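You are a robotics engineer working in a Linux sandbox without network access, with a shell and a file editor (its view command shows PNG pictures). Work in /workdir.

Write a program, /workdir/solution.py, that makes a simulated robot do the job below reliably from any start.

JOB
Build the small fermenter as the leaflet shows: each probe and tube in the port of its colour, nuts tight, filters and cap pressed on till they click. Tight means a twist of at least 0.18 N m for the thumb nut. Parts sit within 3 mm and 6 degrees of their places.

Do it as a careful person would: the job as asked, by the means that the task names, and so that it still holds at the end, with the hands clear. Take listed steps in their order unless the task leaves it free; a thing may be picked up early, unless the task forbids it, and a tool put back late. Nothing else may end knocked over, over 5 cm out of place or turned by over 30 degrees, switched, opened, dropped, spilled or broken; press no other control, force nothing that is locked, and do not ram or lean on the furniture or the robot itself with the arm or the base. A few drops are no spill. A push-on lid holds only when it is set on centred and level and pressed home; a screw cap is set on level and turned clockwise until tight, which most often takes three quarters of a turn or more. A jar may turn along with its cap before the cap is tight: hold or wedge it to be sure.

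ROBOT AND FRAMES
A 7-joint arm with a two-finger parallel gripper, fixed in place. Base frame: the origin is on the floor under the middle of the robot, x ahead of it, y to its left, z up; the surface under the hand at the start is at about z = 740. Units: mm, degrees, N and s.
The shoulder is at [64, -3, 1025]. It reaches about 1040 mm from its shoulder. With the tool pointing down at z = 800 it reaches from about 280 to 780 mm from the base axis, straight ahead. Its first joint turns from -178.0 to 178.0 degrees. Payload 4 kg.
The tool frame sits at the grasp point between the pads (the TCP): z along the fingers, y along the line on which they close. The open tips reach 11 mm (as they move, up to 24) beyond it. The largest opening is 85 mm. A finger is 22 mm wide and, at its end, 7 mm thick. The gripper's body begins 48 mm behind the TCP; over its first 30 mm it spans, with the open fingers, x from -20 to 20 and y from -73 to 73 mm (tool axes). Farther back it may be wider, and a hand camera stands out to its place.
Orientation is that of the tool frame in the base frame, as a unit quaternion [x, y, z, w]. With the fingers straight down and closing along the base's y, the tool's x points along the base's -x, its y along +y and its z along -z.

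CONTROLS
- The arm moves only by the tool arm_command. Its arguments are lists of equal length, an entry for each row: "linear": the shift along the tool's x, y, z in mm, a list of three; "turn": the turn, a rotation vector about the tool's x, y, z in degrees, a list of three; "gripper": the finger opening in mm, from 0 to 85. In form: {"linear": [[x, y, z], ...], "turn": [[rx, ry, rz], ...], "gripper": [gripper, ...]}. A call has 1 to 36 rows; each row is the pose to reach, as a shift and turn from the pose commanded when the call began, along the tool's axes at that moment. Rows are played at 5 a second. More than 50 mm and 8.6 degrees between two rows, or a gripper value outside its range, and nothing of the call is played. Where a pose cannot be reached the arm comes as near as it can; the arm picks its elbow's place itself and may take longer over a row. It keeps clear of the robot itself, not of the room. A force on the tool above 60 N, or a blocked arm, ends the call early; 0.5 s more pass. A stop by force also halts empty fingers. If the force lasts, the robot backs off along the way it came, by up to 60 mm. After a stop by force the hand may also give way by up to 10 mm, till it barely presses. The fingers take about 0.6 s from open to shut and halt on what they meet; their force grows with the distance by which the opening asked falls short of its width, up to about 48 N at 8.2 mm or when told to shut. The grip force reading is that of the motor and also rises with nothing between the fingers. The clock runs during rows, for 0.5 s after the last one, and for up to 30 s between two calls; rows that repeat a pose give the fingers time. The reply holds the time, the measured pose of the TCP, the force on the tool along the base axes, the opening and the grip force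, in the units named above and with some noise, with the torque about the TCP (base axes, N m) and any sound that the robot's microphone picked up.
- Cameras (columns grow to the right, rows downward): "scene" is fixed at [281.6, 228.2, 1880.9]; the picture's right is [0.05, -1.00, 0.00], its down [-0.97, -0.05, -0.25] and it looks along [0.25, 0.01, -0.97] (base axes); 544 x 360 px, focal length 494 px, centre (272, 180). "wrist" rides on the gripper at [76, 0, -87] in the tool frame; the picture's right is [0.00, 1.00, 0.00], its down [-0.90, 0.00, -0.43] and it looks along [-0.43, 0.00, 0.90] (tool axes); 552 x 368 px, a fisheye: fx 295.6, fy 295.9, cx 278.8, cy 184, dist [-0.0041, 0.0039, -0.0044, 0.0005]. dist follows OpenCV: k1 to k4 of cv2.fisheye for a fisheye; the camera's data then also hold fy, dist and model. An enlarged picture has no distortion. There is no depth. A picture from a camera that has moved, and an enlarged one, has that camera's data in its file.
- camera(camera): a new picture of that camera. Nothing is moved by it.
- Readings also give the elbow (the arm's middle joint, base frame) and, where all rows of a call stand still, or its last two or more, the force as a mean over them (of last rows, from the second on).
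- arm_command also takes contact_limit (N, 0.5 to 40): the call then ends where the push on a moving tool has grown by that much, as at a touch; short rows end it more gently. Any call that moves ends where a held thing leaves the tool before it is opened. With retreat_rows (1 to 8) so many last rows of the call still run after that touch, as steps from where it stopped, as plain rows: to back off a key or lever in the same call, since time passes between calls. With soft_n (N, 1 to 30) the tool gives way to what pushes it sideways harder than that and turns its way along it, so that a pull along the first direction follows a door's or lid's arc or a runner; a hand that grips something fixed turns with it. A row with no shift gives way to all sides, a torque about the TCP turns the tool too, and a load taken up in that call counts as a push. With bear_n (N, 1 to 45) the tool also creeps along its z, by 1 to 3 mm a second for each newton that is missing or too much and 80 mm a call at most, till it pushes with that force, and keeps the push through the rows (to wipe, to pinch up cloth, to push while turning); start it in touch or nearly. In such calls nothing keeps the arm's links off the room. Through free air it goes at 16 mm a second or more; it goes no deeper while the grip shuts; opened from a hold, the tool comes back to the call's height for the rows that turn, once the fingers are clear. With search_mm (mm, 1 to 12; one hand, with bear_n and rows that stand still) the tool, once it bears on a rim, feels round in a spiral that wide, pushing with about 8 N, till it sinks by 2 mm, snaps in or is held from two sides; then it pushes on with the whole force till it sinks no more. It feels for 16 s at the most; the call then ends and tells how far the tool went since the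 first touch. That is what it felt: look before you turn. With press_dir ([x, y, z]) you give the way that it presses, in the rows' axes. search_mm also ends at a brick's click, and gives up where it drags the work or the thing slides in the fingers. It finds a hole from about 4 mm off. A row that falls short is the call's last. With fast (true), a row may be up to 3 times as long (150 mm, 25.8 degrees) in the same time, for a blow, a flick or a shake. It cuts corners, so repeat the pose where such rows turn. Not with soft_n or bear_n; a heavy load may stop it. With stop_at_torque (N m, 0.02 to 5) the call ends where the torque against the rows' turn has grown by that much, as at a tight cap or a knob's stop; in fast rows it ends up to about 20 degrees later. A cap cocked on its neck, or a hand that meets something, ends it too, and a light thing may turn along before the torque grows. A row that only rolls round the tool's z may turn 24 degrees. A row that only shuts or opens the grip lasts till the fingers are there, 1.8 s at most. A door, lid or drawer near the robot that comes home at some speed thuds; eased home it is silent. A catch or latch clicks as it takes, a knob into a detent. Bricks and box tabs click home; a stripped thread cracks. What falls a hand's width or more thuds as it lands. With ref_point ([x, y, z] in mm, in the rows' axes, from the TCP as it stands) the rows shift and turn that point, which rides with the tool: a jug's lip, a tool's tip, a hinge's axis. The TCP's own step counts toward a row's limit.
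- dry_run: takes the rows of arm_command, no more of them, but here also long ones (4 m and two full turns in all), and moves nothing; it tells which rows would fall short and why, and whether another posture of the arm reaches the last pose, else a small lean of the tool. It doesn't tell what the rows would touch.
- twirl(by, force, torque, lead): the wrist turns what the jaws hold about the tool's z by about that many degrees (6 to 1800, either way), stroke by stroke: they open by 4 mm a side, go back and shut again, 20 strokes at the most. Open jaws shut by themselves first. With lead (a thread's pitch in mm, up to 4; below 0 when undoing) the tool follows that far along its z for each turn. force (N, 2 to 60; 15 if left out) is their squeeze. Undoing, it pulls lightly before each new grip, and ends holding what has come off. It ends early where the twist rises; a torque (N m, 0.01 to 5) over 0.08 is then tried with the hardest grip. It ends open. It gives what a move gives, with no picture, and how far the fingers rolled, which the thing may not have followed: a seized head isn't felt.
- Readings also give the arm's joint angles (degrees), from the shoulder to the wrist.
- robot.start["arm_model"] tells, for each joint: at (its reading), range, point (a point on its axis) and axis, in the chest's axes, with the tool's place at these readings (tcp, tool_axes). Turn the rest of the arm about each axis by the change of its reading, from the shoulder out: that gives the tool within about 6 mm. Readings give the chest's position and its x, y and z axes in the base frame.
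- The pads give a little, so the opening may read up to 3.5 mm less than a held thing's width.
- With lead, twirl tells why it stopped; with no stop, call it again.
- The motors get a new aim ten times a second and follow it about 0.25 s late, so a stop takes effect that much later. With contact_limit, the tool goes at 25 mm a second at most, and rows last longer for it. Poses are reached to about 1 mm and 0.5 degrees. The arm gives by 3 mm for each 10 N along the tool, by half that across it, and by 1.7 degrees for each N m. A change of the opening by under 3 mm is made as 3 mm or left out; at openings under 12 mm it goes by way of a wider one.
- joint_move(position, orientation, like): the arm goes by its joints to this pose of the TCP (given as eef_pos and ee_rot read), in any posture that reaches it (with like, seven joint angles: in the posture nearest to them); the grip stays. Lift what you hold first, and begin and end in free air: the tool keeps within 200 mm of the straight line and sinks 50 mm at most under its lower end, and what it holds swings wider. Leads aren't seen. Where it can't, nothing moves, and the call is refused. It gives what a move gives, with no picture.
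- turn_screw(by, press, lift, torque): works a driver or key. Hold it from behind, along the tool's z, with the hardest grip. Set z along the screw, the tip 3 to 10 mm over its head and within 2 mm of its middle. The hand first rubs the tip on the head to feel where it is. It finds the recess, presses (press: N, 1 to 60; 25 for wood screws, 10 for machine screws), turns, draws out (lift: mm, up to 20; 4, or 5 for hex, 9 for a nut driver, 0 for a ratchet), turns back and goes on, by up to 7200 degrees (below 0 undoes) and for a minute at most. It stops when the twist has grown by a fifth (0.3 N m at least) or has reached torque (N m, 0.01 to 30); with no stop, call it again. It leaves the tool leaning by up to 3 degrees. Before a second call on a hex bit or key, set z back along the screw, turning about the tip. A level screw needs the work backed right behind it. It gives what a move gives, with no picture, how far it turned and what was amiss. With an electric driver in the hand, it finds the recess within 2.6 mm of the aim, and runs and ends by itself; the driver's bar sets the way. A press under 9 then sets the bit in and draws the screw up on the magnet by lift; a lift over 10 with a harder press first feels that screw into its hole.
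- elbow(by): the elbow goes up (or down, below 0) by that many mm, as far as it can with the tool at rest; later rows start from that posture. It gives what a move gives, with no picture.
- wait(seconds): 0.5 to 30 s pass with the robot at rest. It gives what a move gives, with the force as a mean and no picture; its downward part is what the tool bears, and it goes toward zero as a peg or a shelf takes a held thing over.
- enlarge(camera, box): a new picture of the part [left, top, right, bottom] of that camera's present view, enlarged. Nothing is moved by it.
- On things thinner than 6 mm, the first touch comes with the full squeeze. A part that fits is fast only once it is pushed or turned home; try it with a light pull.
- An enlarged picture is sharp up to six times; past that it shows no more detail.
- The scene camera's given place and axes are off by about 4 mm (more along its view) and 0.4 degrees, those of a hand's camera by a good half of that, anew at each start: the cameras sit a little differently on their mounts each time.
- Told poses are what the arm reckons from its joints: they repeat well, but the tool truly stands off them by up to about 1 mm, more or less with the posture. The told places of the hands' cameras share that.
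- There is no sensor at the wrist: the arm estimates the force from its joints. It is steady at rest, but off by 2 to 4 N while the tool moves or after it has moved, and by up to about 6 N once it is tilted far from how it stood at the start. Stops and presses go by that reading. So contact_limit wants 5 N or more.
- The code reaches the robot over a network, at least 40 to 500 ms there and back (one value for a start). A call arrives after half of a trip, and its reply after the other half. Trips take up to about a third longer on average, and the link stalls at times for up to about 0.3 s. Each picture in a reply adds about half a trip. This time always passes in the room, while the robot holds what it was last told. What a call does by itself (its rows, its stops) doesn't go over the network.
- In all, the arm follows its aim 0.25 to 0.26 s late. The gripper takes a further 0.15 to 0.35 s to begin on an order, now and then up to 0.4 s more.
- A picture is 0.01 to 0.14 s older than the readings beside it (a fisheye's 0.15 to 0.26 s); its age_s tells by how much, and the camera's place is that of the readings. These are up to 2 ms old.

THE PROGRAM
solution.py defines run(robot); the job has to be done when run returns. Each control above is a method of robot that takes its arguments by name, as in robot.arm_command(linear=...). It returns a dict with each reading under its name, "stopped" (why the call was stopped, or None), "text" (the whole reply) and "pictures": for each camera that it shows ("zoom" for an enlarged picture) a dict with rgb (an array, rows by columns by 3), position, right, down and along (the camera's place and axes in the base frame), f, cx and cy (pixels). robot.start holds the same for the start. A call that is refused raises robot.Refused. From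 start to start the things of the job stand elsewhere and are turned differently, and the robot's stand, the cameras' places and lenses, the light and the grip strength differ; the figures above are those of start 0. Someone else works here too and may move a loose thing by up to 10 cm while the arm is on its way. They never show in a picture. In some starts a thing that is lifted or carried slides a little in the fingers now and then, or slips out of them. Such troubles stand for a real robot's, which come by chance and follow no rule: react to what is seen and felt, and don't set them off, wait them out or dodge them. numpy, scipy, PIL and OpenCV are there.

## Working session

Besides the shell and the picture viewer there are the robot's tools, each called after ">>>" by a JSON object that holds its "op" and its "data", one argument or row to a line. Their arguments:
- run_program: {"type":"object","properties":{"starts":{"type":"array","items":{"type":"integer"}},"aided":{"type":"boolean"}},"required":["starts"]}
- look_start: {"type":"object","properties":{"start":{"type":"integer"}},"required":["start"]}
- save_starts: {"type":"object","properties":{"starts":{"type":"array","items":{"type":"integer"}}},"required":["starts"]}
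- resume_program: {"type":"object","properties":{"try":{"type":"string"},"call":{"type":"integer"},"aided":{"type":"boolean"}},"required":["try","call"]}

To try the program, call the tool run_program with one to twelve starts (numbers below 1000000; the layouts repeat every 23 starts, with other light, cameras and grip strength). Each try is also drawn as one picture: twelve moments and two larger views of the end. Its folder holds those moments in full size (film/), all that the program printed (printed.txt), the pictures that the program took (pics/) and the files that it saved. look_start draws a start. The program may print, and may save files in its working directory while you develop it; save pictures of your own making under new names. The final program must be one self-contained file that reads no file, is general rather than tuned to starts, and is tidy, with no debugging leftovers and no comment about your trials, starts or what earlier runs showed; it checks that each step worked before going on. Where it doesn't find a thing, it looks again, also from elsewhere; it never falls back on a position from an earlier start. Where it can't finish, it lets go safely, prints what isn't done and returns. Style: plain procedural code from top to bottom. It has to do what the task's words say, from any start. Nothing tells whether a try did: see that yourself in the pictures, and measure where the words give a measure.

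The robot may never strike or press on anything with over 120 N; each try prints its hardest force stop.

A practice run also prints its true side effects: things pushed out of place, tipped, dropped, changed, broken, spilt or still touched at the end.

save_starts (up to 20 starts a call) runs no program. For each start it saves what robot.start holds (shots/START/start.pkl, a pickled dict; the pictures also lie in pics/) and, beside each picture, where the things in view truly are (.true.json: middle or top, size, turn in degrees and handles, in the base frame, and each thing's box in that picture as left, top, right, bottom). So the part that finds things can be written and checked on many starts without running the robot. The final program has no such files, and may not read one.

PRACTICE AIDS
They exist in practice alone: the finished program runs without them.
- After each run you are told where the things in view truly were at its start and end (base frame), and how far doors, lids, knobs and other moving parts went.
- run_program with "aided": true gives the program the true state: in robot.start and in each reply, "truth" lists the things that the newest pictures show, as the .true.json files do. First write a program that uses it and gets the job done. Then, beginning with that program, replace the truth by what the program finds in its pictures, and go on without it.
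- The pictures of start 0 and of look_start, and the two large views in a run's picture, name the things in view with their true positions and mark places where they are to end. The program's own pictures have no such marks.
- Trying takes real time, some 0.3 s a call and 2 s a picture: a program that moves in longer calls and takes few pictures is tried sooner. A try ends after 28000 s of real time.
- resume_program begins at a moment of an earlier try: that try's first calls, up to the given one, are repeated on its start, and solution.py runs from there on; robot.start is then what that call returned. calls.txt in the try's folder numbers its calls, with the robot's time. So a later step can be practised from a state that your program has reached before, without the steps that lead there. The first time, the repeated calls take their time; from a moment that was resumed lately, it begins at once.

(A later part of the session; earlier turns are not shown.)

View /workdir/runs/029_start25/film.png

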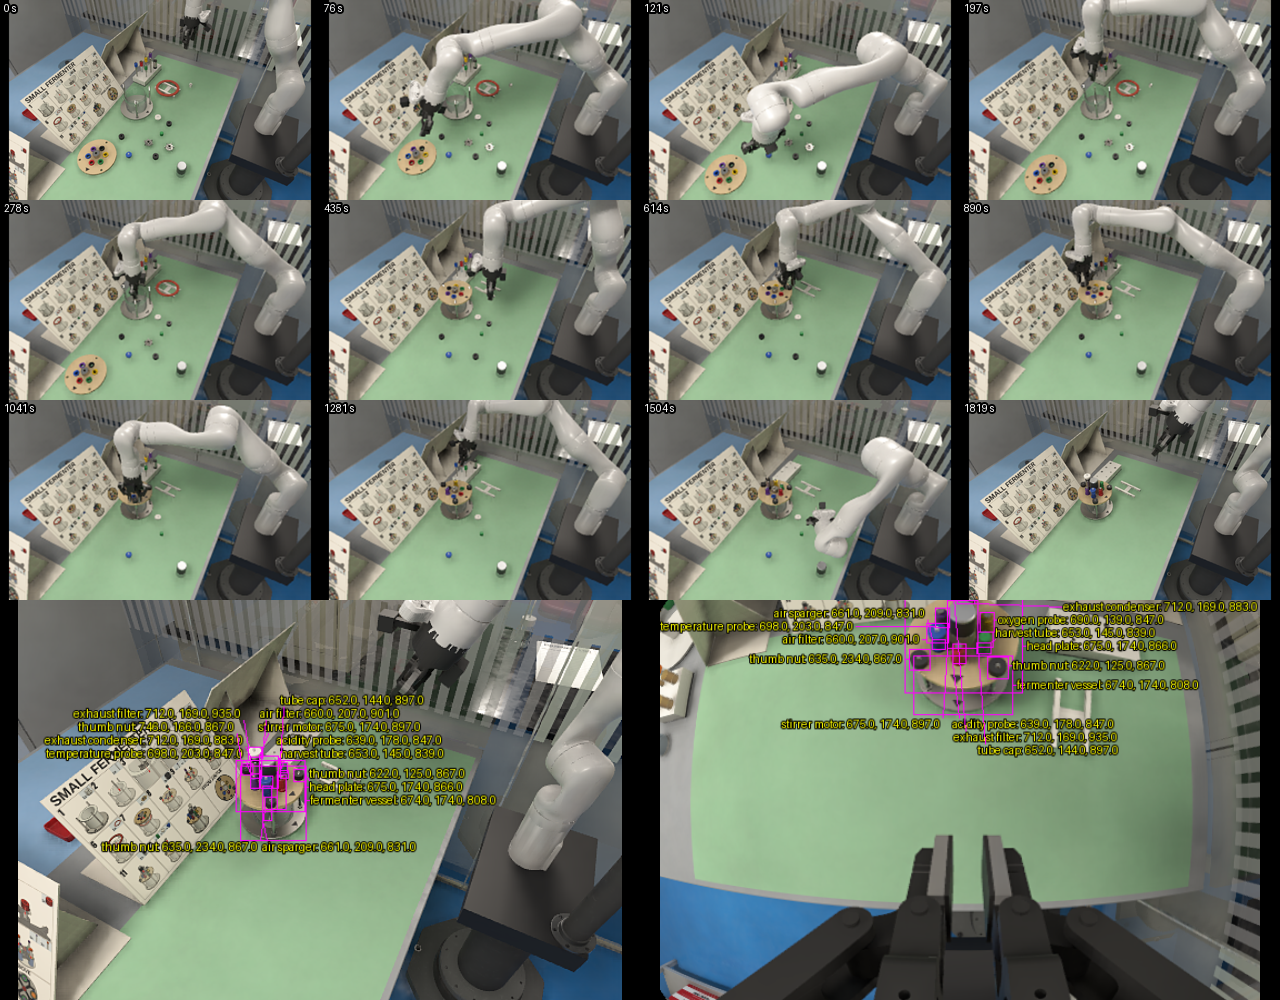

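```bash
cd /workdir && wc -l dev/p*.py && cat dev/build.py && cat dev/p0_head.py dev/p1_motion.py
```

```text
  124 dev/p0_head.py
  295 dev/p1_motion.py
  174 dev/p2_edges.py
  192 dev/p3_find.py
  338 dev/p4_close.py
  266 dev/p5_hand.py
  352 dev/p6_job.py
   14 dev/pk.py
   32 dev/plan_test.py
 1787 total
"""build.py [exp.py] [checkpoint.pkl] : dev build.  build.py final : clean build"""
import sys,glob,pickle,base64,zlib
src=''.join(open(f).read() for f in sorted(glob.glob('/workdir/dev/p[0-9]_*.py')))
a=sys.argv[1:]
if a!=['final']:
    ck=[x for x in a if x.endswith('.pkl')];ex=[x for x in a if x.endswith('.py')]
    n=pickle.load(open(ck[0],'rb'))[0] if ck else 0
    n+=sum(int(x) for x in a if x.lstrip('-').isdigit())
    src+='\nCALL0=%d\nVERBOSE=%d\nRESUME=%r\n'%(n,'v' in a,base64.b64encode(zlib.compress(open(ck[0],'rb').read())).decode() if ck else None)
    src+=open('/workdir/dev/hooks.py').read()+''.join(open(x).read() for x in ex)
    if ck: print("resume at call",n)
open('/workdir/solution.py','w').write(src.rstrip('\n')+'\n')
compile(src,'solution.py','exec')
"""Builds the small fermenter in the order of its leaflet. Units: mm, degrees, N."""
import functools
import itertools

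import cv2
import numpy as np
from scipy.optimize import least_squares
from scipy.spatial.transform import Rotation

EAST, NORTH, UP = np.eye(3)
LEVEL = np.eye(3)
TABLE = 740.0

SHOULDER = np.array([60.0, 0.0, 1025.0])
UPPER_ARM, FOREARM, HAND_LENGTH = 420.8, 314.4, 309.5
LONGEST_STRETCH = 722.0
STAND_HEIGHT, SIDE_ROOM = 310.0, 100.0

# Ranges of log lightness, log red/green and log blue/green, once the mat has set the white balance.
MAT_TINT = np.array([-0.19, 0.0, -0.17])
COLOURS = {
    "mat": [(-1.0, 0.3), (-0.26, -0.12), (-0.23, -0.11)],
    "metal": [(-1.3, 0.8), (-0.07, 0.05), (-0.08, 0.10)],
    "white": [(-0.2, 0.8), (-0.06, 0.05), (-0.08, 0.10)],
    "black": [(-2.0, -0.3), (-0.07, 0.07), (-0.10, 0.08)],
    "tan": [(-0.6, 0.5), (0.06, 0.18), (-0.25, -0.10)],
    "red": [(-1.5, 0.2), (0.35, 1.5), (-0.3, 0.1)],
    "green": [(-1.5, -0.2), (-1.0, -0.26), (-0.7, -0.22)],
    "yellow": [(-1.2, 0.3), (0.0, 0.3), (-1.4, -0.35)],
    "purple": [(-1.5, 0.1), (0.08, 0.6), (0.2, 0.9)],
    "blue": [(-1.5, 0.3), (-0.7, -0.05), (0.15, 0.9)],
}

# Parts are turned shapes, given as (radius, height over the foot): the outer profile, the bore and the rims that
# show as edges. A patch is (inner radius, outer radius, height, colour) of a face seen from above.
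PROBE = dict(outer=[(4.5, 0), (6, 2), (6, 75), (8.8, 75), (8.8, 103.3), (8, 105), (5, 105), (5, 112)],
             rims=[(6, 2.3), (8.8, 75), (8.8, 103.3), (8, 105), (5, 105), (4.6, 112.3)])
SOCKET, SOCKET_BORE = [(8.4, 0.2), (5.1, 0), (3.1, 2)], [(5.1, 0), (3.1, 2), (3.1, 9), (-1, 9)]
SHAPES = {
    "vessel": dict(outer=[(85, 0), (85, 12), (11, 12), (11, 39.3)],
                   rims=[(84.25, 12), (11, 39.3), (7.1, 40), (4.1, 37)], patch=(70, 82, 12, "metal")),
    "plate": dict(outer=[(82.5, 0), (82.5, 10), (15, 10), (15, 32)],
                  rims=[(82.5, 10), (14.5, 32), (5, 32)], patch=(52, 62, 10, "tan")),
    "gasket": dict(outer=[(67, 0), (67, 5)], bore=[(52, 0), (52, 5)],
                   rims=[(67, 5), (52, 5)], patch=(54, 65, 5, "red")),
    "motor": dict(outer=[(18.9, 0), (18.9, 69.8), (16.8, 72)],
                  rims=[(16.8, 72), (18.9, 69.8), (18.9, 66), (18.9, 29.6), (18.9, 0.2)], patch=(0, 14, 72, "metal")),
    "impeller": dict(outer=[(9, 0), (9, 8), (17, 8), (17, 9.3), (9, 9.3), (9, 17.5), (8.5, 18)],
                     rims=[(17, 9.3), (9, 17.4), (8.5, 18), (6.5, 18), (4.4, 16)],
                     bore=[(4.4, 0), (4.4, 16), (6.5, 18)], patch=(7, 16, 11, "metal")),
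    "nut": dict(outer=[(13, 0), (13, 14.5), (12.5, 15)], bore=[(4.4, 0), (4.4, 14.5), (4.9, 15)],
                rims=[(13, 14.5), (12.55, 15), (4.85, 15), (4.4, 14.5), (13, 0)], patch=(6, 11.5, 15, "black")),
    "white filter": dict(outer=[(8.5, 0), (8.5, 10), (15, 10), (16, 11), (16, 18), (15, 19), (3, 19), (3, 26.5)],
                         rims=[(16, 18), (15, 19), (16, 11), (3.1, 19), (3, 26), (8.5, 10), *SOCKET],
                         bore=SOCKET_BORE, patch=(4, 14, 19, "white")),
    "blue filter": dict(outer=[(8.5, 0), (8.5, 10), (12, 10), (13, 11), (13, 18), (12, 19), (3, 19), (3, 26.5)],
                        rims=[(13, 18), (12, 19), (13, 11), (3.1, 19), (3, 26), (8.5, 10), *SOCKET],
                        bore=SOCKET_BORE, patch=(6, 11.5, 19, "blue")),
    "sleeve": dict(outer=[(9, 0), (9, 19.5), (8.5, 20)], bore=[(4.4, 0), (4.4, 18), (6.5, 20)],
                   rims=[(9, 19.4), (8.5, 20), (6.5, 20), (4.4, 18), (9, 0.5)], patch=(6.5, 8.2, 20, "white")),
    "cap": dict(outer=[(8.5, 0), (8.5, 16), (6.5, 18)], bore=SOCKET_BORE,
                rims=[(8.5, 16), (6.5, 18), (8.5, 10.5), *SOCKET], patch=(0, 8, 14, "green")),
    "shaft": dict(outer=[(2.5, 0), (4, 1.5), (4, 132.5), (2.5, 134)], rims=[(4, 1.5), (4, 132.5), (2.5, 134)]),
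    "purple probe": dict(PROBE, patch=(0, 8, 92, "purple")),
    "yellow probe": dict(PROBE, patch=(0, 8, 92, "yellow")),
    "red probe": dict(PROBE, patch=(0, 8, 92, "red")),
    "condenser": dict(outer=[(4.5, 0), (6, 2), (6, 30), (11, 30), (11, 78), (11.5, 78), (11.5, 85), (10.6, 86),
                             (3, 86), (3, 95)],
                      rims=[(6, 2), (11, 30), (11, 42.3), (11.5, 78), (10.6, 86), (3, 94), (1.8, 95)],
                      patch=(0, 10, 84, "black")),
    "harvest tube": dict(outer=[(3, 0), (3, 61), (6, 67), (6, 85), (8.9, 85), (8.9, 106), (8, 107), (3, 107), (3, 116)],
                         rims=[(3, 1), (3, 61), (8.9, 85), (8.9, 106), (8, 107), (3, 114.7), (1.8, 116)],
                         patch=(0, 8, 97, "green")),
    "sparger": dict(outer=[(3, 0), (3, 76), (6, 82), (6, 100), (8.9, 100), (8.9, 121), (8, 122), (3, 122), (3, 131)],
                    rims=[(3, 1), (3, 76), (8.9, 100), (8.9, 121), (8, 122), (3, 129.7), (1.8, 131)],
                    patch=(0, 8, 112, "blue")),
}
LOOSE = {"plate": 1, "vessel": 1, "gasket": 1, "blue filter": 1, "cap": 1, "white filter": 1, "nut": 3, "motor": 1,
         "impeller": 2, "sleeve": 1}
# Holes of the rack, as (away from the front row, along the rows) from the shaft's hole.
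RACK = {"shaft": (0, 0), "harvest tube": (0, 48), "condenser": (0, -48), "sparger": (48, 72), "red probe": (48, 24),
        "yellow probe": (48, -24), "purple probe": (48, -72)}
RACK_FLOOR, RACK_TOP, GASKET_STAND = 5.0, 35.0, 12.0
# Angles round the plate, from its triangle.
PORTS = {"red probe": 0, "harvest tube": 60, "yellow probe": 120, "condenser": 180, "purple probe": 240, "sparger": 300}
STUDS = (50, 180, 310)
PORT_CIRCLE, STUD_CIRCLE = 37.0, 72.0
# Where the fingers take a part: its width there, and the height of their tips over its foot.
GRIPS = {"shaft": (8, 104), "impeller": (44, 2.5), "sleeve": (18, 3), "gasket": (15, -1), "plate": (30, 17),
         "nut": (26, 3), "purple probe": (18, 82), "yellow probe": (18, 82), "red probe": (18, 82),
         "condenser": (22.5, 62), "harvest tube": (18, 88), "sparger": (18, 103), "motor": (38, 46),
         "cap": (17, 4), "white filter": (32, 9), "blue filter": (26, 9)}
# Parts that may topple: the tilts at which they come to rest, their colour and the heights between which it shows,
# and the height on their axis at which the fingers then take them.
FALLEN = {"shaft": ((90,), "metal", [(0, 134)], 116), "sleeve": ((90,), "white", [(0, 20)], 14),
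          "nut": ((90,), "black", [(0, 15)], 12), "purple probe": ((88,), "purple", [(75, 105)], 90),
          "yellow probe": ((88,), "yellow", [(75, 105)], 90), "red probe": ((88,), "red", [(75, 105)], 90),
          "condenser": ((90,), "black", [(30, 42), (78, 86)], 72), "harvest tube": ((86,), "green", [(85, 107)], 96),
          "sparger": ((87,), "blue", [(100, 122)], 111), "motor": ((90,), "black", [(30, 66)], 50),
          "cap": ((90, 180), "green", [(0, 18)], 14), "white filter": ((56, 90, 150), "white", [(0, 26)], 14.5),
          "blue filter": ((68, 90, 142), "blue", [(0, 19)], 14.5)}
EITHER_WAY_UP = ("shaft", "sleeve", "nut")
# The steps of the leaflet: the part, the angle and radius of its seat round the vessel's axis, the seat's height over
# the table, the way from first touch down to the seat, and how far the part may slide down there by itself.
STEPS = [("shaft", 0, 0, 16, 24, 0), ("impeller", 0, 0, 40, 110, 66), ("sleeve", 0, 0, 58, 92, 48),
         ("impeller", 0, 0, 78, 72, 30), ("gasket", 0, 0, 105, 31, 9), ("plate", 0, 0, 110, 40, 0)]
STEPS += [("nut", angle, STUD_CIRCLE, 127, 9, 0) for angle in STUDS]
STEPS += [(kind, PORTS[kind], PORT_CIRCLE, 126 - stem, stem, 0) for kind, stem in (
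    ("purple probe", 75), ("yellow probe", 75), ("red probe", 75), ("condenser", 30), ("harvest tube", 85), ("sparger", 100))]
STEPS += [("motor", 0, 0, 121, 29, 0), ("cap", PORTS["harvest tube"], PORT_CIRCLE, 149, 8, 0),
          ("white filter", PORTS["condenser"], PORT_CIRCLE, 183, 8, 0),
          ("blue filter", PORTS["sparger"], PORT_CIRCLE, 149, 8, 0)]
# Push-on parts, with the height of the face that the finger tips press on and the opening for it.
PUSH_ON = {"cap": (18, 0), "white filter": (19, 12), "blue filter": (19, 12)}
# A nut's thread; the twist that stops a stroke, and the turn by which the fingers then draw it up till they slip.
PITCH, THREAD_RUN, TIGHT, PROOF = 1.25, 7.0, 0.25, 25.0
HOVER = 22.0
# A part counts as seen where its edges agree with a picture by SEEN, and as beyond doubt from CLEAR on.
SEEN, CLEAR = 0.33, 0.45
LEANS = (0, 3, 6, 10, -8, 15, 20, -16, 25, 30, 35, 40, 50)

STATE = {}


# ---------------------------------------------------------------- geometry of the arm and the hand

def unit(vectors):
    vectors = np.asarray(vectors, float)
    return vectors / np.maximum(np.linalg.norm(vectors, axis=-1, keepdims=True), 1e-9)


def spin(degrees):
    return Rotation.from_euler("z", degrees, degrees=True).as_matrix()


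def polar(radius, degrees, z=0.0):
    return np.array([radius * np.cos(np.radians(degrees)), radius * np.sin(np.radians(degrees)), z])


def bearing(vector):
    return float(np.degrees(np.arctan2(vector[1], vector[0])))


def wrap(degrees):
    return (degrees + 180.0) % 360.0 - 180.0


def span(a, b):
    """Distance between two places as seen from above."""
    return float(np.hypot(a[0] - b[0], a[1] - b[1]))


def hand_frame(heading, lean):
    """Fingers down, leaning toward the heading; the camera is on that side too."""
    return spin(heading) @ Rotation.from_euler("y", -lean, degrees=True).as_matrix() @ np.diag([1.0, -1.0, -1.0])


def stretch(position, frame):
    return float(np.linalg.norm(position - HAND_LENGTH * frame[:, 2] - SHOULDER))


def posture(position, frame):
    """Joint angles for a pose, with the elbow straight up."""
    wrist = position - HAND_LENGTH * frame[:, 2] - SHOULDER
    reach = np.linalg.norm(wrist)
    elbow = np.arccos(np.clip((reach ** 2 - UPPER_ARM ** 2 - FOREARM ** 2) / (2 * UPPER_ARM * FOREARM), -1, 1))
    shoulder = np.arccos(wrist[2] / reach) - np.arctan2(FOREARM * np.sin(elbow), UPPER_ARM + FOREARM * np.cos(elbow))
    forearm = spin(bearing(wrist)) @ Rotation.from_euler("y", shoulder + elbow).as_matrix()
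    m = forearm.T @ frame @ spin(180)
    return np.degrees([np.radians(bearing(wrist)), shoulder, 0.0, elbow, -np.arctan2(m[1, 2], m[0, 2]),
                       np.arccos(np.clip(m[2, 2], -1, 1)), -np.arctan2(m[2, 1], -m[2, 0])])


def pose_of(joints):
    """The pose for joint angles, with the elbow straight up."""
    upper = Rotation.from_euler("ZY", joints[:2], degrees=True).as_matrix()
    forearm = upper @ Rotation.from_euler("y", joints[3], degrees=True).as_matrix()
    frame = forearm @ Rotation.from_euler("ZYZ", joints[4:] * [-1, 1, -1], degrees=True).as_matrix() @ spin(180)
    return SHOULDER + UPPER_ARM * upper[:, 2] + FOREARM * forearm[:, 2] + HAND_LENGTH * frame[:, 2], frame


def awkwardness(position, frame):
    """Zero for an easy pose, growing toward the limits of the arm and infinite beyond them."""
    reach, joints = stretch(position, frame), posture(position, frame)
    if not 260 < reach < LONGEST_STRETCH or abs(joints[4]) > 100 or joints[5] > 112 or abs(joints[6]) > 165:
        return np.inf
    return (max(0.0, reach - 680) / 15) ** 2 + (max(0.0, 30 - joints[5]) / 8) ** 2 \
        + (joints[4] / 50) ** 2 + (joints[6] / 130) ** 2


def tip_depth(opening):
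    """How far the finger tips stand beyond the TCP."""
    return float(np.sqrt(57.5 ** 2 - (opening / 2 - 5.7) ** 2) - 33.0)


def block(x, y, z, step):
    """Points on the faces of a box."""
    axes = [np.linspace(a, b, int(abs(b - a) / step) + 2) for a, b in (x, y, z)]
    points = np.stack(np.meshgrid(*axes), -1).reshape(-1, 3)
    return points[sum((points[:, i] == axes[i][0]) | (points[:, i] == axes[i][-1]) for i in range(3)) > 0]


@functools.lru_cache(maxsize=None)
def hand_points(opening):
    """Points on the skin of the hand, in the tool frame."""
    tip, half = tip_depth(opening), opening / 2
    side = [block((-11, 11), (half, half + 7), (tip - 7, tip), 3.5),
            block((-11, 11), (half, half + 13.5), (tip - 38, tip - 7), 4.5),
            block((-14, 14), (half, half + 31), (tip - 56, tip - 43), 6),
            block((-14, 14), (half, half + 15), (tip - 43, tip - 38), 6)]
    for share in np.linspace(0.2, 1, 5):
        y, z = (half + 7) * (1 - share) + 13 * share, (tip - 44) * (1 - share) - 77 * share
        side.append(block((-19.5, 19.5), (y - 6.5, y + 6.5), (z - 3, z + 3), 6.5))
        y, z = (half + 25) * (1 - share) + 61 * share, (tip - 50) * (1 - share) - 68 * share
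        side.append(block((-14, 14), (y - 7, y + 7), (z - 4, z + 4), 7))
    side = np.vstack(side)
    return np.vstack([side, side * [1, -1, 1], block((-20, 20), (-20, 20), (-60, -48), 5),
                      block((-20, 20), (-43, 43), (-95, -60), 10), block((-56, 38), (-38, 38), (-135, -80), 14),
                      block((62, 99), (-15, 15), (-118, -77), 10), block((-48, 76), (-50, 50), (-350, -135), 30)])


def clearance(points, columns):
    """Least distance from points to upright tubes (x, y, inner radius, outer radius, top) and the room."""
    near, far, right, left = STATE["mat"]
    x, y, height = (points - TABLE * UP).T
    leaflet = far + 5 + 0.5 * height - x
    behind_rack = np.maximum(far + 40 - x, y - (left - 690))
    corner = np.maximum(far - 38 - x, left - 215 - y)
    stands = np.maximum(np.minimum(leaflet, np.minimum(behind_rack, corner)), height - STAND_HEIGHT)
    least = min(stands.min(), np.min(y - right + SIDE_ROOM), np.min(np.maximum(left + 20 - y, height - 150)))
    middle = points.mean(0)
    size = np.max(np.hypot(*(points - middle)[:, :2].T))
    for x, y, inner, outer, top in columns:
        low = points[points[:, 2] < top + 25]
        if len(low) and span(middle, (x, y)) < size + outer + 25:
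            r = np.hypot(low[:, 0] - x, low[:, 1] - y)
            aside, above = np.maximum(r - outer, inner - r if inner else -np.inf), low[:, 2] - top
            gaps = np.where((aside > 0) & (above > 0), np.hypot(aside, above), np.maximum(aside, above))
            least = min(least, gaps.min())
    return float(least)


def hand_clearance(position, frame, opening, columns):
    """The room round the hand at a pose, and round what it holds."""
    points = hand_points(round(opening))
    if STATE["held"]:
        foot, axes = STATE["held"]["grip"]
        skin = [polar(r, a, z) for r, z in SHAPES[STATE["held"]["kind"]]["outer"] for a in range(0, 360, 30)]
        points = np.vstack([points, foot + skin @ axes.T])
    return clearance(position + points @ frame.T, columns)


# ---------------------------------------------------------------- moving

def aim_here():
    """Let the pose read stand in for the commanded one, after a call that chose its own end."""
    STATE["aim"], STATE["aim_frame"] = STATE["position"].copy(), STATE["frame"].copy()


def note(reply):
    """Keep the readings of a reply, and notice a part that has left the fingers."""
    STATE["reading"] = reply
    STATE["position"] = np.array(reply["eef_pos"], float)
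    STATE["frame"] = Rotation.from_quat(reply["ee_rot"]).as_matrix()
    STATE["heard"] += " " + str(reply.get("heard") or "")
    astray = np.linalg.norm(STATE["position"] - STATE["aim"]) > 12 + np.linalg.norm(reply["force"])
    if astray or reply["stopped"] and "row's line" not in reply["text"]:
        aim_here()
    if STATE["held"] and reply["opening"] < STATE["opening"] + 2.5:
        raise LookupError("the %s slipped out of the fingers" % STATE["held"]["kind"])
    return reply


def play(shifts, turns, **options):
    """Play rows that are given as shifts and rotation vectors along the base axes."""
    axes, share = STATE["aim_frame"], 1.0
    reply = STATE["robot"].arm_command(linear=(shifts @ axes).tolist(), turn=(turns @ axes).tolist(),
                                       gripper=[STATE["opening"]] * len(shifts), **options)
    if "row's line" in reply["text"]:
        share = (reply["eef_pos"] - STATE["aim"]) @ shifts[-1] / max(shifts[-1] @ shifts[-1], 1e-6)
    STATE["aim"] = STATE["aim"] + share * shifts[-1]
    STATE["aim_frame"] = Rotation.from_rotvec(np.clip(share, 0, 1) * turns[-1], degrees=True).as_matrix() @ axes
    return note(reply)


def move(position=None, frame=None, opening=None, step=30.0, rest=0, **options):
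    """Go straight to a pose, in rows of at most step mm, and stay for some rows more."""
    shift = np.zeros(3) if position is None else position - STATE["aim"]
    turn = np.zeros(3) if frame is None else Rotation.from_matrix(frame @ STATE["aim_frame"].T).as_rotvec(degrees=True)
    STATE["opening"] = STATE["opening"] if opening is None else float(np.clip(opening, 0, 85))
    count = int(np.clip(np.ceil(max(np.linalg.norm(shift) / step, np.linalg.norm(turn) / 6.0)), 1, 36 - rest))
    shares = np.concatenate([np.arange(1, count + 1) / count, np.ones(rest)])[:, None]
    return play(shares * shift, shares * turn, **options)


def turn_about(point, degrees, sink=0.0, pace=8.4, **options):
    """Turn the hand about the upright line through a point, pace degrees a row, and let it sink meanwhile."""
    count = max(1, int(np.ceil(abs(degrees) / pace)))
    shares, arm = np.arange(1, count + 1) / count, STATE["aim"] - point
    shifts = np.array([spin(share * degrees) @ arm - arm - share * sink * UP for share in shares])
    return play(shifts, shares[:, None] * degrees * UP, **options)


def swing(position, frame):
    """Go to a pose in free air by the joints, with the elbow up; by a straight move if that is refused."""
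    try:
        reply = STATE["robot"].joint_move(position=position.tolist(), like=posture(position, frame).tolist(),
                                          orientation=Rotation.from_matrix(frame).as_quat().tolist())
    except STATE["robot"].Refused:
        return move(position, frame, step=40.0)
    STATE["aim"], STATE["aim_frame"] = position, frame
    return note(reply)


def gate(position, frame, height):
    """The place at travelling height over a position, drawn toward the robot as far as reach demands."""
    place = np.array([position[0], position[1], max(height, position[2])])
    wrist, limit = place - HAND_LENGTH * frame[:, 2] - SHOULDER, np.clip(stretch(position, frame), 705, LONGEST_STRETCH)
    excess = np.hypot(wrist[0], wrist[1]) - np.sqrt(max(limit ** 2 - wrist[2] ** 2, 300.0 ** 2))
    return place - max(excess, 0.0) * unit(wrist * [1, 1, 0])


def gates(position, frame):
    """The two ends of a swing from here to a pose, as low as is safe."""
    columns = obstacles()
    lowest = max([TABLE + 140] + [column[4] for column in columns]) + 70
    for height in np.arange(lowest, TABLE + 520, 25.0):
        start, end = gate(STATE["aim"], STATE["aim_frame"], height), gate(position, frame, height)
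        way = [pose_of(q) for q in np.linspace(posture(start, STATE["aim_frame"]), posture(end, frame), 14)]
        rooms = [hand_clearance(*pose, STATE["opening"], columns) for pose in way]
        floor = min(hand_clearance(*pose, STATE["opening"], [(0, 0, 0, 2000, lowest - 70)]) for pose in way[::13])
        if min(rooms) > 22 and floor > 22:
            break
    return start, end


def travel(position, frame, opening=None):
    """Rise over everything on the mat, swing across and come down to a pose."""
    position = np.array(position, float)
    for _ in range(3):
        start, end = gates(position, frame)
        below = STATE["aim"]
        if np.linalg.norm(start - below) > 3 and move(start, step=40.0)["force"][2] < -15:
            move(below, step=10.0)
            raise RuntimeError("the hand was held back on its way up")
        swing(end, frame)
        if np.linalg.norm(STATE["position"] - end) < 10:
            if opening is not None and abs(opening - STATE["opening"]) > 0.5:
                move(opening=opening, rest=2)
            move(position, frame, step=35.0, rest=2)
            if np.linalg.norm(STATE["position"] - position) < 6:
                return
        move(gates(*STATE["park"])[0], step=30.0)
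        swing(*STATE["park"])
    raise RuntimeError("the arm did not get where it was sent")


# ---------------------------------------------------------------- taking pictures

def corrected(pic, correction):
    """A wrist picture with its camera moved by a shift and a turn, given along the camera's own axes."""
    axes = np.array(pic["told"][1:]).T
    turned = axes @ Rotation.from_rotvec(correction[3:6], degrees=True).as_matrix()
    return dict(pic, position=pic["told"][0] + axes @ correction[:3],
                right=turned[:, 0], down=turned[:, 1], along=turned[:, 2])


def enlarged(box):
    """An enlarged wrist picture; the camera's place in it also gives the newest pose of the hand."""
    pic = dict(STATE["robot"].enlarge(camera="wrist", box=[int(round(v)) for v in box])["pictures"]["zoom"])
    pic["told"] = [np.array(pic[key], float) for key in ("position", "right", "down", "along")]
    pic["opening"], pic["held"] = round(STATE["reading"]["opening"]), STATE["held"] and STATE["held"]["kind"]
    STATE["frame"] = Rotation.from_matrix(np.array(pic["told"][1:]).T @ STATE["camera_axes"].T).as_matrix()
    STATE["position"] = pic["told"][0] - STATE["frame"] @ STATE["camera_place"]
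    follow_hand()
    return corrected(pic, STATE["correction"])


def snap(point, radius):
    """An enlarged wrist picture of the ball of that radius round a point."""
    lens = STATE["robot"].start["pictures"]["wrist"]
    height, width = lens["rgb"].shape[:2]
    ray = STATE["camera_axes"].T @ (STATE["frame"].T @ (point - STATE["position"]) - STATE["camera_place"])
    angle = np.arctan2(np.hypot(ray[0], ray[1]), ray[2])
    middle = np.array([lens["cx"], lens["cy"]]) + lens["f"] * angle * unit(ray[:2])
    half = np.clip(lens["f"] * np.arcsin(min(0.9, radius / np.linalg.norm(ray))), width / 12, height / 2)
    middle = np.clip(middle, half, [width - half, height - half])
    return enlarged([*(middle - half), *(middle + half)])


def view_pose(point, distance, swivel=0.0):
    """A pose from which the wrist camera sees a point as nearly from above as the arm allows."""
    best = (np.inf, None, None)
    outward = bearing(point - SHOULDER)
    for slant, ahead in itertools.product(range(-15, 50, 5), (8, 16, 0)):
        eye = point + distance * (UP * np.cos(np.radians(slant)) - polar(np.sin(np.radians(slant)), outward))
        for lean in range(0, 50, 4):
            frame = hand_frame(outward + swivel, lean)
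            ray = STATE["camera_axes"].T @ frame.T @ unit(point - eye)
            above = np.degrees(np.arctan2(-ray[1], ray[2]))
            position = eye - frame @ STATE["camera_place"]
            if abs(above - ahead) <= 2 and abs(ray[0]) < 0.55:
                cost = awkwardness(position, frame) + (slant / 12) ** 2 + ((above - 10) / 12) ** 2
                if cost < best[0] and hand_clearance(position, frame, 85, obstacles()) > 20:
                    best = (cost, position, frame)
    return best[1:]


def look_from_above(point, distance, radius, swivel=0.0):
    """Bring the hand over a point and take a picture; None if there is no such view."""
    point = np.array(point, float)
    for farther in (1.0, 1.2, 1.5):
        position, frame = view_pose(point, distance * farther, swivel)
        if position is not None:
            travel(position, frame, opening=None if STATE["held"] else 85.0)
            return snap(point, radius)
    return None
```

```bash
cd /workdir && cat dev/p2_edges.py
```

```text
# ---------------------------------------------------------------- edges in pictures

def project(pic, points):
    """Pixel places of base-frame points in an undistorted picture."""
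    q = (np.asarray(points, float) - pic["position"]) @ np.array([pic["right"], pic["down"], pic["along"]]).T
    return q[..., :2] / np.maximum(q[..., 2:], 1.0) * pic["f"] + [pic["cx"], pic["cy"]]


def sample(image, uv):
    """Values of an image at pixel places; zero outside it."""
    flat = (np.asarray(uv).reshape(-1, 2) - 0.5).astype(np.float32)
    count = len(flat)
    flat = np.concatenate([flat, np.zeros((-count % 1024, 2), np.float32)]).reshape(-1, 1024, 2)
    values = cv2.remap(image, flat, None, cv2.INTER_LINEAR)
    return values.reshape((-1,) + image.shape[2:])[:count].reshape(np.shape(uv)[:-1] + image.shape[2:])


def pixels_per_mm(pic, point):
    return pic["f"] / ((np.asarray(point) - pic["position"]) @ pic["along"])


def edge_field(pic, blur):
    """Edge direction (as a doubled angle) at each pixel, near 1 in length on a clear edge."""
    key = ("edges", round(blur, 1))
    if key not in pic:
        light = np.log(pic["rgb"].astype(np.float32) + 25.0)
        grey = light.mean(2, keepdims=True)
        smooth = cv2.GaussianBlur(grey + 1.5 * (light - grey), (0, 0), key[1])
        gx = cv2.Scharr(smooth, cv2.CV_32F, 1, 0) / 32
        gy = cv2.Scharr(smooth, cv2.CV_32F, 0, 1) / 32
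        field = np.dstack([(gx * gx - gy * gy).sum(2), 2 * (gx * gy).sum(2)])
        size = np.sqrt(np.hypot(field[..., 0], field[..., 1])) + 1e-9
        reach = 2 * int(1.5 * blur + 0.5) + 1
        peak = cv2.dilate(size, cv2.getStructuringElement(cv2.MORPH_ELLIPSE, (reach, reach)))
        floor = max(3.0 * np.percentile(size, 30), 0.015 / blur)
        pic[key] = (field / (size * (peak + floor))[..., None]).astype(np.float32)
    return pic[key]


def inside(shape, foot, axis, points):
    """Which points lie in the material of a turned shape."""
    rel = points - foot
    z = rel @ axis
    r = np.sqrt(np.maximum((rel * rel).sum(-1) - z * z, 0.0))
    outer = np.array(shape["outer"], float)
    solid = (z > outer[0, 1] + 0.1) & (z < outer[-1, 1] - 0.1) & (r < np.interp(z, outer[:, 1], outer[:, 0]) - 0.1)
    if "bore" in shape:
        bore = np.array(shape["bore"], float)
        solid &= r > np.interp(z, bore[:, 1], bore[:, 0]) + 0.1
    return solid


def unhidden(edges, eye, solids):
    """The edge points that none of the solids, each (shape, foot, axis), hides from the eye."""
    rays = unit(eye - edges[:, :3])
    steps = np.concatenate([np.arange(0.5, 6, 0.5), np.arange(6, 40, 1.5), np.arange(40, 130, 4.0)])
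    points = edges[:, None, :3] + rays[:, None] * steps[:, None]
    seen = np.ones(len(edges), bool)
    for shape, foot, axis in solids:
        seen &= ~inside(shape, foot, axis, points).any(1)
    return edges[seen]


def circle(centre, radius, axis=UP, spacing=1.2):
    """Edge points of a circle: rows of place and direction."""
    a = unit(np.cross(axis, [1.0, 0.0, 0.0] if abs(axis[0]) < 0.9 else UP))
    b = np.cross(axis, a)
    turn = np.linspace(0, 2 * np.pi, int(np.clip(2 * np.pi * radius / spacing, 20, 120)), endpoint=False)[:, None]
    return np.hstack([centre + radius * (a * np.cos(turn) + b * np.sin(turn)), b * np.cos(turn) - a * np.sin(turn)])


def segment(start, end, spacing=1.2):
    """Edge points of a straight line."""
    length = np.linalg.norm(end - start)
    count = max(2, int(length / spacing))
    share = (np.arange(count)[:, None] + 0.5) / count
    return np.hstack([start + share * (end - start), np.tile((end - start) / length, (count, 1))])


def outline(shape, foot, axis, eye):
    """The edges of a turned shape that show from the eye: its rims and the flanks of its cylinders."""
    foot = np.asarray(foot, float)
    edges = [circle(foot + z * axis, r, axis) for r, z in shape["rims"]]
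    toward = eye - foot - ((eye - foot) @ axis) * axis
    distance = np.linalg.norm(toward)
    for (r0, z0), (r1, z1) in zip(shape["outer"], shape["outer"][1:]):
        if r0 == r1 and z1 - z0 > 3 and distance > 1.2 * r0:
            spacing = max(1.2 * np.clip(abs((eye - foot) @ axis - z1) / distance, 1.0, 6.0), (z1 - z0) / 30)
            ahead = toward / distance
            for sign in (-1, 1):
                flank = r0 * (ahead * r0 / distance + sign * np.cross(axis, ahead) * np.sqrt(1 - (r0 / distance) ** 2))
                edges.append(segment(foot + z0 * axis + flank, foot + z1 * axis + flank, spacing))
    return unhidden(np.vstack(edges), eye, [(shape, foot, axis)])


def edge_directions(pic, edges):
    """Pixel places of edge points and their normals, plain and as doubled angles."""
    uv = project(pic, edges[:, :3])
    along = unit(project(pic, edges[:, :3] + 0.05 * edges[:, 3:]) - uv)
    normal = np.stack([along[:, 1], -along[:, 0]], 1)
    return uv, normal, np.stack([normal[:, 0] ** 2 - normal[:, 1] ** 2, 2 * normal[:, 0] * normal[:, 1]], 1)


def in_view(pic, edges, border=3):
    uv = project(pic, edges[:, :3])
    height, width = pic["rgb"].shape[:2]
    return edges[(uv > border).all(1) & (uv < [width - border, height - border]).all(1)]


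def agreement(pic, edges, blur=1.0):
    """How well the picture shows these edges, from about 0 to 1."""
    edges = in_view(pic, edges)
    if len(edges) < 10:
        return 0.0
    uv, _, doubled = edge_directions(pic, edges)
    return float((sample(edge_field(pic, blur), uv) * doubled).sum(1).mean())


def best_shift(pic, edges, first, second, reach):
    """The shift within reach along two directions that lays the edges best on the picture."""
    if len(edges) < 10:
        return np.zeros(3)
    edges = edges[np.linspace(0, len(edges) - 1, min(len(edges), 260)).astype(int)]
    scale = pixels_per_mm(pic, edges[:, :3].mean(0))
    step = max(1.3 / scale, reach / 40, 0.25)
    grid = np.arange(-int(reach / step), int(reach / step) + 1) * step
    shifts = (grid[:, None, None] * first + grid[None, :, None] * second).reshape(-1, 3)
    shifts = shifts[np.linalg.norm(shifts, axis=1) <= reach]
    doubled = edge_directions(pic, edges)[2]
    field = edge_field(pic, max(1.0, 0.8 * step * scale))
    scores = (sample(field, project(pic, edges[None, :, :3] + shifts[:, None])) * doubled).sum(2).mean(1)
    return shifts[np.argmax(scores)]


def best_twist(pic, edges, centre, freedoms, spreads, blur):
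    """The small motion (shift, rotation vector in degrees about centre) that lays the edges best on the picture.

    Each freedom is a row of six numbers, and its spread says how far the thing may well be off that way."""
    edges = in_view(pic, edges)
    freedoms = np.array(freedoms, float)
    if len(edges) < 10:
        return np.zeros(6)
    uv, normal, doubled = edge_directions(pic, edges)
    moved = [edges[:, :3] + 0.01 * (f[:3] + np.cross(np.radians(f[3:]), edges[:, :3] - centre)) for f in freedoms]
    slopes = np.stack([(project(pic, p) - uv) / 0.01 for p in moved], 2)
    across = np.einsum("nik,ni->nk", slopes, normal)
    stiffness = 0.002 / np.array(spreads, float) ** 2
    values, vectors = np.linalg.eigh(across.T @ across / len(edges) + np.diag(stiffness) * 10)
    count = len(freedoms)
    pattern = np.array([p for p in itertools.product((0, -1, 1), repeat=count) if np.count_nonzero(p) <= 2])
    pattern = pattern @ (vectors / np.sqrt(values)).T
    field, best, step = edge_field(pic, blur), np.zeros(count), 0.8 * blur
    for _ in range(80):
        tries = best + step * pattern
        scores = (sample(field, uv + np.einsum("nik,tk->tni", slopes, tries)) * doubled).sum(2).mean(1)
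        pick = int(np.argmax(scores - tries ** 2 @ stiffness))
        best = tries[pick]
        step *= 0.5 if pick == 0 else 1.0
        if step < 0.03:
            break
    return best @ freedoms


def fit(pic, model, foot, frame, freedoms, spreads, reach, plane=(EAST, NORTH)):
    """Fit a model, a function of foot and frame that gives edges. Returns foot, frame and agreement."""
    foot = np.array(foot, float)
    for width in (reach, 3.0) if reach > 8 else (reach,) if reach > 0 else ():
        foot = foot + best_shift(pic, model(foot, frame), plane[0], plane[1], width)
    for blur in (1.8, 1.0):
        twist = best_twist(pic, model(foot, frame), foot, freedoms, spreads, blur)
        foot, frame = foot + twist[:3], Rotation.from_rotvec(twist[3:], degrees=True).as_matrix() @ frame
    return foot, frame, agreement(pic, model(foot, frame))
```

```bash
cd /workdir && cat dev/p3_find.py
```

```text
# ---------------------------------------------------------------- finding things from afar

def height_of(kind):
    return SHAPES[kind]["outer"][-1][1]


def radius_of(kind):
    return 22.0 if kind == "impeller" else max(r for r, _ in SHAPES[kind]["outer"])


def floor_of(kind):
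    """The height at which a part's foot stands before it is fitted."""
    return TABLE + (RACK_FLOOR if kind in RACK else GASKET_STAND if kind == "gasket" else 0.0)


def colour_match(rgb, colour):
    """From 0 to 1: how well pixel values fit a named colour."""
    light = np.log(np.asarray(rgb, np.float32) + 10.0) - STATE["white"]
    tint = np.stack([light.mean(-1), light[..., 0] - light[..., 1], light[..., 2] - light[..., 1]], -1)
    low, high = np.array(COLOURS[colour], np.float32).T
    excess = (tint - np.clip(tint, low, high)) / np.float32([0.2, 0.04, 0.04])
    return np.exp(-(excess ** 2).sum(-1))


def grid_pixels(pic, xs, ys, z):
    return project(pic, np.stack(np.meshgrid(xs, ys, [z], indexing="ij"), -1)[:, :, 0])


def find_mat(pic):
    """Take the white balance and the edges of the mat from a wide picture."""
    xs, ys = np.arange(100, 1000, 4.0), np.arange(-700, 1100, 4.0)
    plan = sample(pic["rgb"], grid_pixels(pic, xs, ys, TABLE))
    middle = plan[(xs > 350) & (xs < 650)][:, (ys > 0) & (ys < 500)].reshape(-1, 3)
    STATE["white"] = (np.median(np.log(middle + 10.0), axis=0) - MAT_TINT).astype(np.float32)
    green = cv2.morphologyEx((colour_match(plan, "mat") > 0.4).astype(np.uint8), cv2.MORPH_OPEN, np.ones((5, 5)))
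    _, labels, stats, _ = cv2.connectedComponentsWithStats(green)
    i, j = np.nonzero(labels == 1 + np.argmax(stats[1:, cv2.CC_STAT_AREA]))
    STATE["mat"] = (*np.percentile(xs[i], [0.2, 99.8]), *np.percentile(ys[j], [0.2, 99.8]))


def fingers_mask(pic):
    """1 where a wrist picture shows the room, and 0 where it shows the hand."""
    if "room" not in pic:
        pic["room"] = np.ones(pic["rgb"].shape[:2], np.float32)
        axes = np.array(pic["told"][1:]).T @ STATE["camera_axes"].T
        points = hand_points(pic["opening"])
        points = points[(points[:, 2] > -62) & (points[:, 0] < 30)] - STATE["camera_place"]
        for uv in project(pic, pic["told"][0] + points @ axes.T):
            if np.abs(uv).max() < 1e4:
                cv2.circle(pic["room"], (int(uv[0]), int(uv[1])), int(pic["f"] / 28), 0.0, -1)
    return pic["room"]


def ring_kernels(inner, outer, step):
    """A ring of unit weight, plain and times the doubled angle of its normal."""
    reach = int(outer / step) + 2
    x, y = np.meshgrid(*[np.arange(-reach, reach + 1) * step] * 2)
    r = np.hypot(x, y) + 1e-6
    ring = np.clip(1 - np.abs(r - np.clip(r, inner, outer)) / step, 0, 1)
    ring /= ring.sum()
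    return [k.astype(np.float32) for k in (ring, ring * (x * x - y * y) / r ** 2, ring * 2 * x * y / r ** 2)]


def likeness_map(pic, kind, xs, ys):
    """For each place of a grid: how much a picture looks like that part standing there; NaN where it can't tell."""
    step, shape = xs[1] - xs[0], SHAPES[kind]
    inner, outer, z, colour = shape["patch"]
    uv = grid_pixels(pic, xs, ys, floor_of(kind) + z)
    room, patch = sample(fingers_mask(pic), uv), ring_kernels(inner, outer, step)[0]
    seen = cv2.filter2D(room, -1, patch, borderType=cv2.BORDER_CONSTANT)
    score = cv2.filter2D(room * colour_match(sample(pic["rgb"], uv), colour), -1, patch,
                         borderType=cv2.BORDER_CONSTANT) / np.maximum(seen, 0.1)
    if kind not in RACK:
        rims, edges = [(r, h) for r, h in shape["rims"] if h >= z - 6], 0.0
        for r, h in rims:
            field = edge_field(dict(rgb=sample(pic["rgb"], grid_pixels(pic, xs, ys, floor_of(kind) + h))), 1.0)
            kernels = ring_kernels(r, r, step)
            edges += r ** 0.5 * sum(cv2.filter2D(field[..., i], -1, kernels[i + 1]) for i in range(2))
        score = np.sqrt(np.maximum(score, 0)) * edges / sum(r ** 0.5 for r, _ in rims)
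    return np.where(seen > (0.6 if outer > 30 else 0.95), score, np.nan)


def pooled_map(pics, kind, xs, ys):
    """The likeness of a part at each place, from the two pictures that show it best."""
    maps = np.full((len(pics) + 1, len(xs), len(ys)), -1.0, np.float32)
    for index, pic in enumerate(pics):
        coarse = sample(fingers_mask(pic), grid_pixels(pic, xs[::10], ys[::10], floor_of(kind) + height_of(kind))) > 0
        if coarse.any():
            i, j = (slice(max(0, 10 * k.min() - 10), 10 * k.max() + 10) for k in np.nonzero(coarse))
            likeness = np.nan_to_num(likeness_map(pic, kind, xs[i], ys[j]), nan=-1.0)
            maps[index, i, j] = cv2.dilate(likeness.astype(np.float32), np.ones((3, 3))) if len(pics) > 1 else likeness
    second, best = np.sort(maps, axis=0)[-2:]
    return np.where(second > -1, 0.65 * best + 0.35 * second, 0.9 * best)


def find_rack(pics, kinds):
    """Place and bearing of the rack, from the colours of the heads that stand in it."""
    near, far, right, left = STATE["mat"]
    xs, ys = np.arange(near, far + 120, 2.0), np.arange(right - 80, left + 80, 2.0)
    maps = {kind: pooled_map(pics, kind, xs, ys).clip(0, 1) for kind in kinds}
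    best = (-1.0, None, None)
    for yaw in range(-180, 180, 2):
        total = 0.0
        for kind, likeness in maps.items():
            offset = spin(yaw)[:2, :2] @ RACK[kind] / 2.0
            total = total + np.roll(likeness, -np.round(offset).astype(int), axis=(0, 1)) / len(maps)
        i, j = np.unravel_index(np.argmax(total), total.shape)
        if total[i, j] > best[0]:
            best = (float(total[i, j]), np.array([xs[i], ys[j], TABLE + RACK_FLOOR]), yaw)
    return best[1:]


def candidates(pics, kind, box, count, but=None):
    """The likeliest places of a part within a box (near, far, right, left), away from the things already known."""
    xs, ys = np.arange(box[0] - 70, box[1] + 70, 1.0), np.arange(box[2] - 70, box[3] + 70, 1.0)
    likeness = pooled_map(pics, kind, xs, ys)
    likeness[(xs < box[0]) | (xs > box[1])] = likeness[:, (ys < box[2]) | (ys > box[3])] = -1.0
    found, taken = [], [(x, y, outer) for x, y, _, outer, _ in obstacles(but) if outer > 8]
    for _ in range(count):
        for x, y, radius in taken:
            cv2.circle(likeness, (int(y - ys[0]), int(x - xs[0])), int(radius + 0.4 * radius_of(kind)), -1.0, -1)
        i, j = np.unravel_index(np.argmax(likeness), likeness.shape)
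        found.append((float(likeness[i, j]), np.array([xs[i], ys[j], floor_of(kind)])))
        taken = [(xs[i], ys[j], radius_of(kind))]
    return found


# ---------------------------------------------------------------- finding a part that has toppled

def resting(kind, place, tilt, toward):
    """Foot and frame of a part that rests on the table with its middle over a place and its top tilted toward a bearing."""
    frame = Rotation.from_euler("ZY", [toward, tilt], degrees=True).as_matrix()
    lowest = min(z * frame[2, 2] - r * abs(frame[2, 0]) for r, z in SHAPES[kind]["outer"])
    return np.r_[place[:2] - frame[:2, 2] * height_of(kind) / 2, TABLE - lowest], frame


def colour_marks(kind, foot, frame, eye):
    """Points at which the eye should see a toppled part's colour, points beside those, and points along its axis."""
    radii, heights = np.array(SHAPES[kind]["outer"], float).T
    side, zs = unit(np.cross(frame[:, 2], eye - foot)), np.linspace(1.5, heights[-1] - 1.5, 40)
    axis, widths = foot + zs[:, None] * frame[:, 2], np.interp(zs, heights, radii)[:, None]
    depth = np.max([np.minimum(zs - start, end - zs) for start, end in FALLEN[kind][2]], axis=0)
    within = [(axis + share * widths * side)[depth > 1] for share in (-0.6, -0.3, 0.3, 0.6)]
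    beside = [(axis + sign * (radii.max() + 3) * side)[depth > 1] for sign in (-1, 1)]
    return np.vstack(within), np.vstack(beside + [axis[depth < -8]]), axis


def overhead(pic, centre, reach, step):
    """A picture redrawn, step mm to a pixel, as from a camera at the same place that looks straight down."""
    grid, eye = np.arange(-reach + step / 2, reach, step), pic["position"]
    uv = grid_pixels(pic, centre[0] + grid, centre[1] + grid, centre[2])
    return dict(rgb=sample(pic["rgb"], uv), room=sample(fingers_mask(pic), uv), position=eye, right=NORTH, down=EAST,
                along=-UP, f=(eye[2] - centre[2]) / step, cx=(reach + eye[1] - centre[1]) / step,
                cy=(reach + eye[0] - centre[0]) / step)


def correlate(image, offsets, weights):
    """At each pixel, the weighted mean of an image over a pattern of pixel offsets (column, row)."""
    offsets = np.round(offsets).astype(int)
    reach = np.abs(offsets).max()
    kernel = np.zeros((2 * reach + 1, 2 * reach + 1), np.float32)
    np.add.at(kernel, (offsets[:, 1] + reach, offsets[:, 0] + reach), weights)
    return cv2.filter2D(np.ascontiguousarray(image, np.float32), -1, kernel / len(offsets), borderType=cv2.BORDER_CONSTANT)


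def toppled_guesses(pic, thing, centre, reach, step):
    """For each way that a part may lie: its likeliest place in a picture, as likeness, foot and frame; best first."""
    kind, eye = thing["kind"], pic["position"]
    centre, size = np.r_[centre[:2], TABLE + radius_of(kind)], max(radius_of(kind), height_of(kind) / 2)
    view = overhead(pic, centre, reach + size + 5, step)
    field, middle = edge_field(view, 1.2) * view["room"][..., None], project(view, centre)
    layers = (colour_match(view["rgb"], FALLEN[kind][1]) * view["room"], 1 - colour_match(view["rgb"], "mat"))
    free = np.zeros(layers[0].shape, np.float32)
    cv2.circle(free, middle.astype(int).tolist(), int(reach / step), 1.0, -1)
    free[:max(0, int(project(view, (STATE["mat"][0], 0, centre[2]))[1]))] = 0.0
    for x, y, _, outer, top in obstacles(but=thing):
        for z in np.linspace(TABLE, top, 6):
            cv2.circle(free, project(view, (x, y, z)).astype(int).tolist(), int(outer / step), 0.0, -1)
    guesses = []
    for tilt in FALLEN[kind][0]:
        for toward in np.arange(0, 360, min(15.0, 200 / size)) if tilt < 180 else (0.0,):
            foot, frame = resting(kind, centre, tilt, toward)
            uv, _, doubled = edge_directions(view, outline(SHAPES[kind], foot, frame[:, 2], eye))
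            edges = sum(correlate(field[..., i], uv - middle, doubled[:, i]) for i in range(2))
            within, beside, solid = (correlate(layers[i], project(view, points) - middle, 1.0)
                                     for i, points in zip((0, 0, 1), colour_marks(kind, foot, frame, eye)))
            likeness = free * np.maximum(within - beside, 0) * solid * (0.2 + edges)
            i, j = np.unravel_index(np.argmax(likeness), likeness.shape)
            guesses.append((float(likeness[i, j]), foot + step * np.r_[i + 0.5 - middle[1], j + 0.5 - middle[0], 0], frame))
    return sorted(guesses, key=lambda guess: -guess[0])
```

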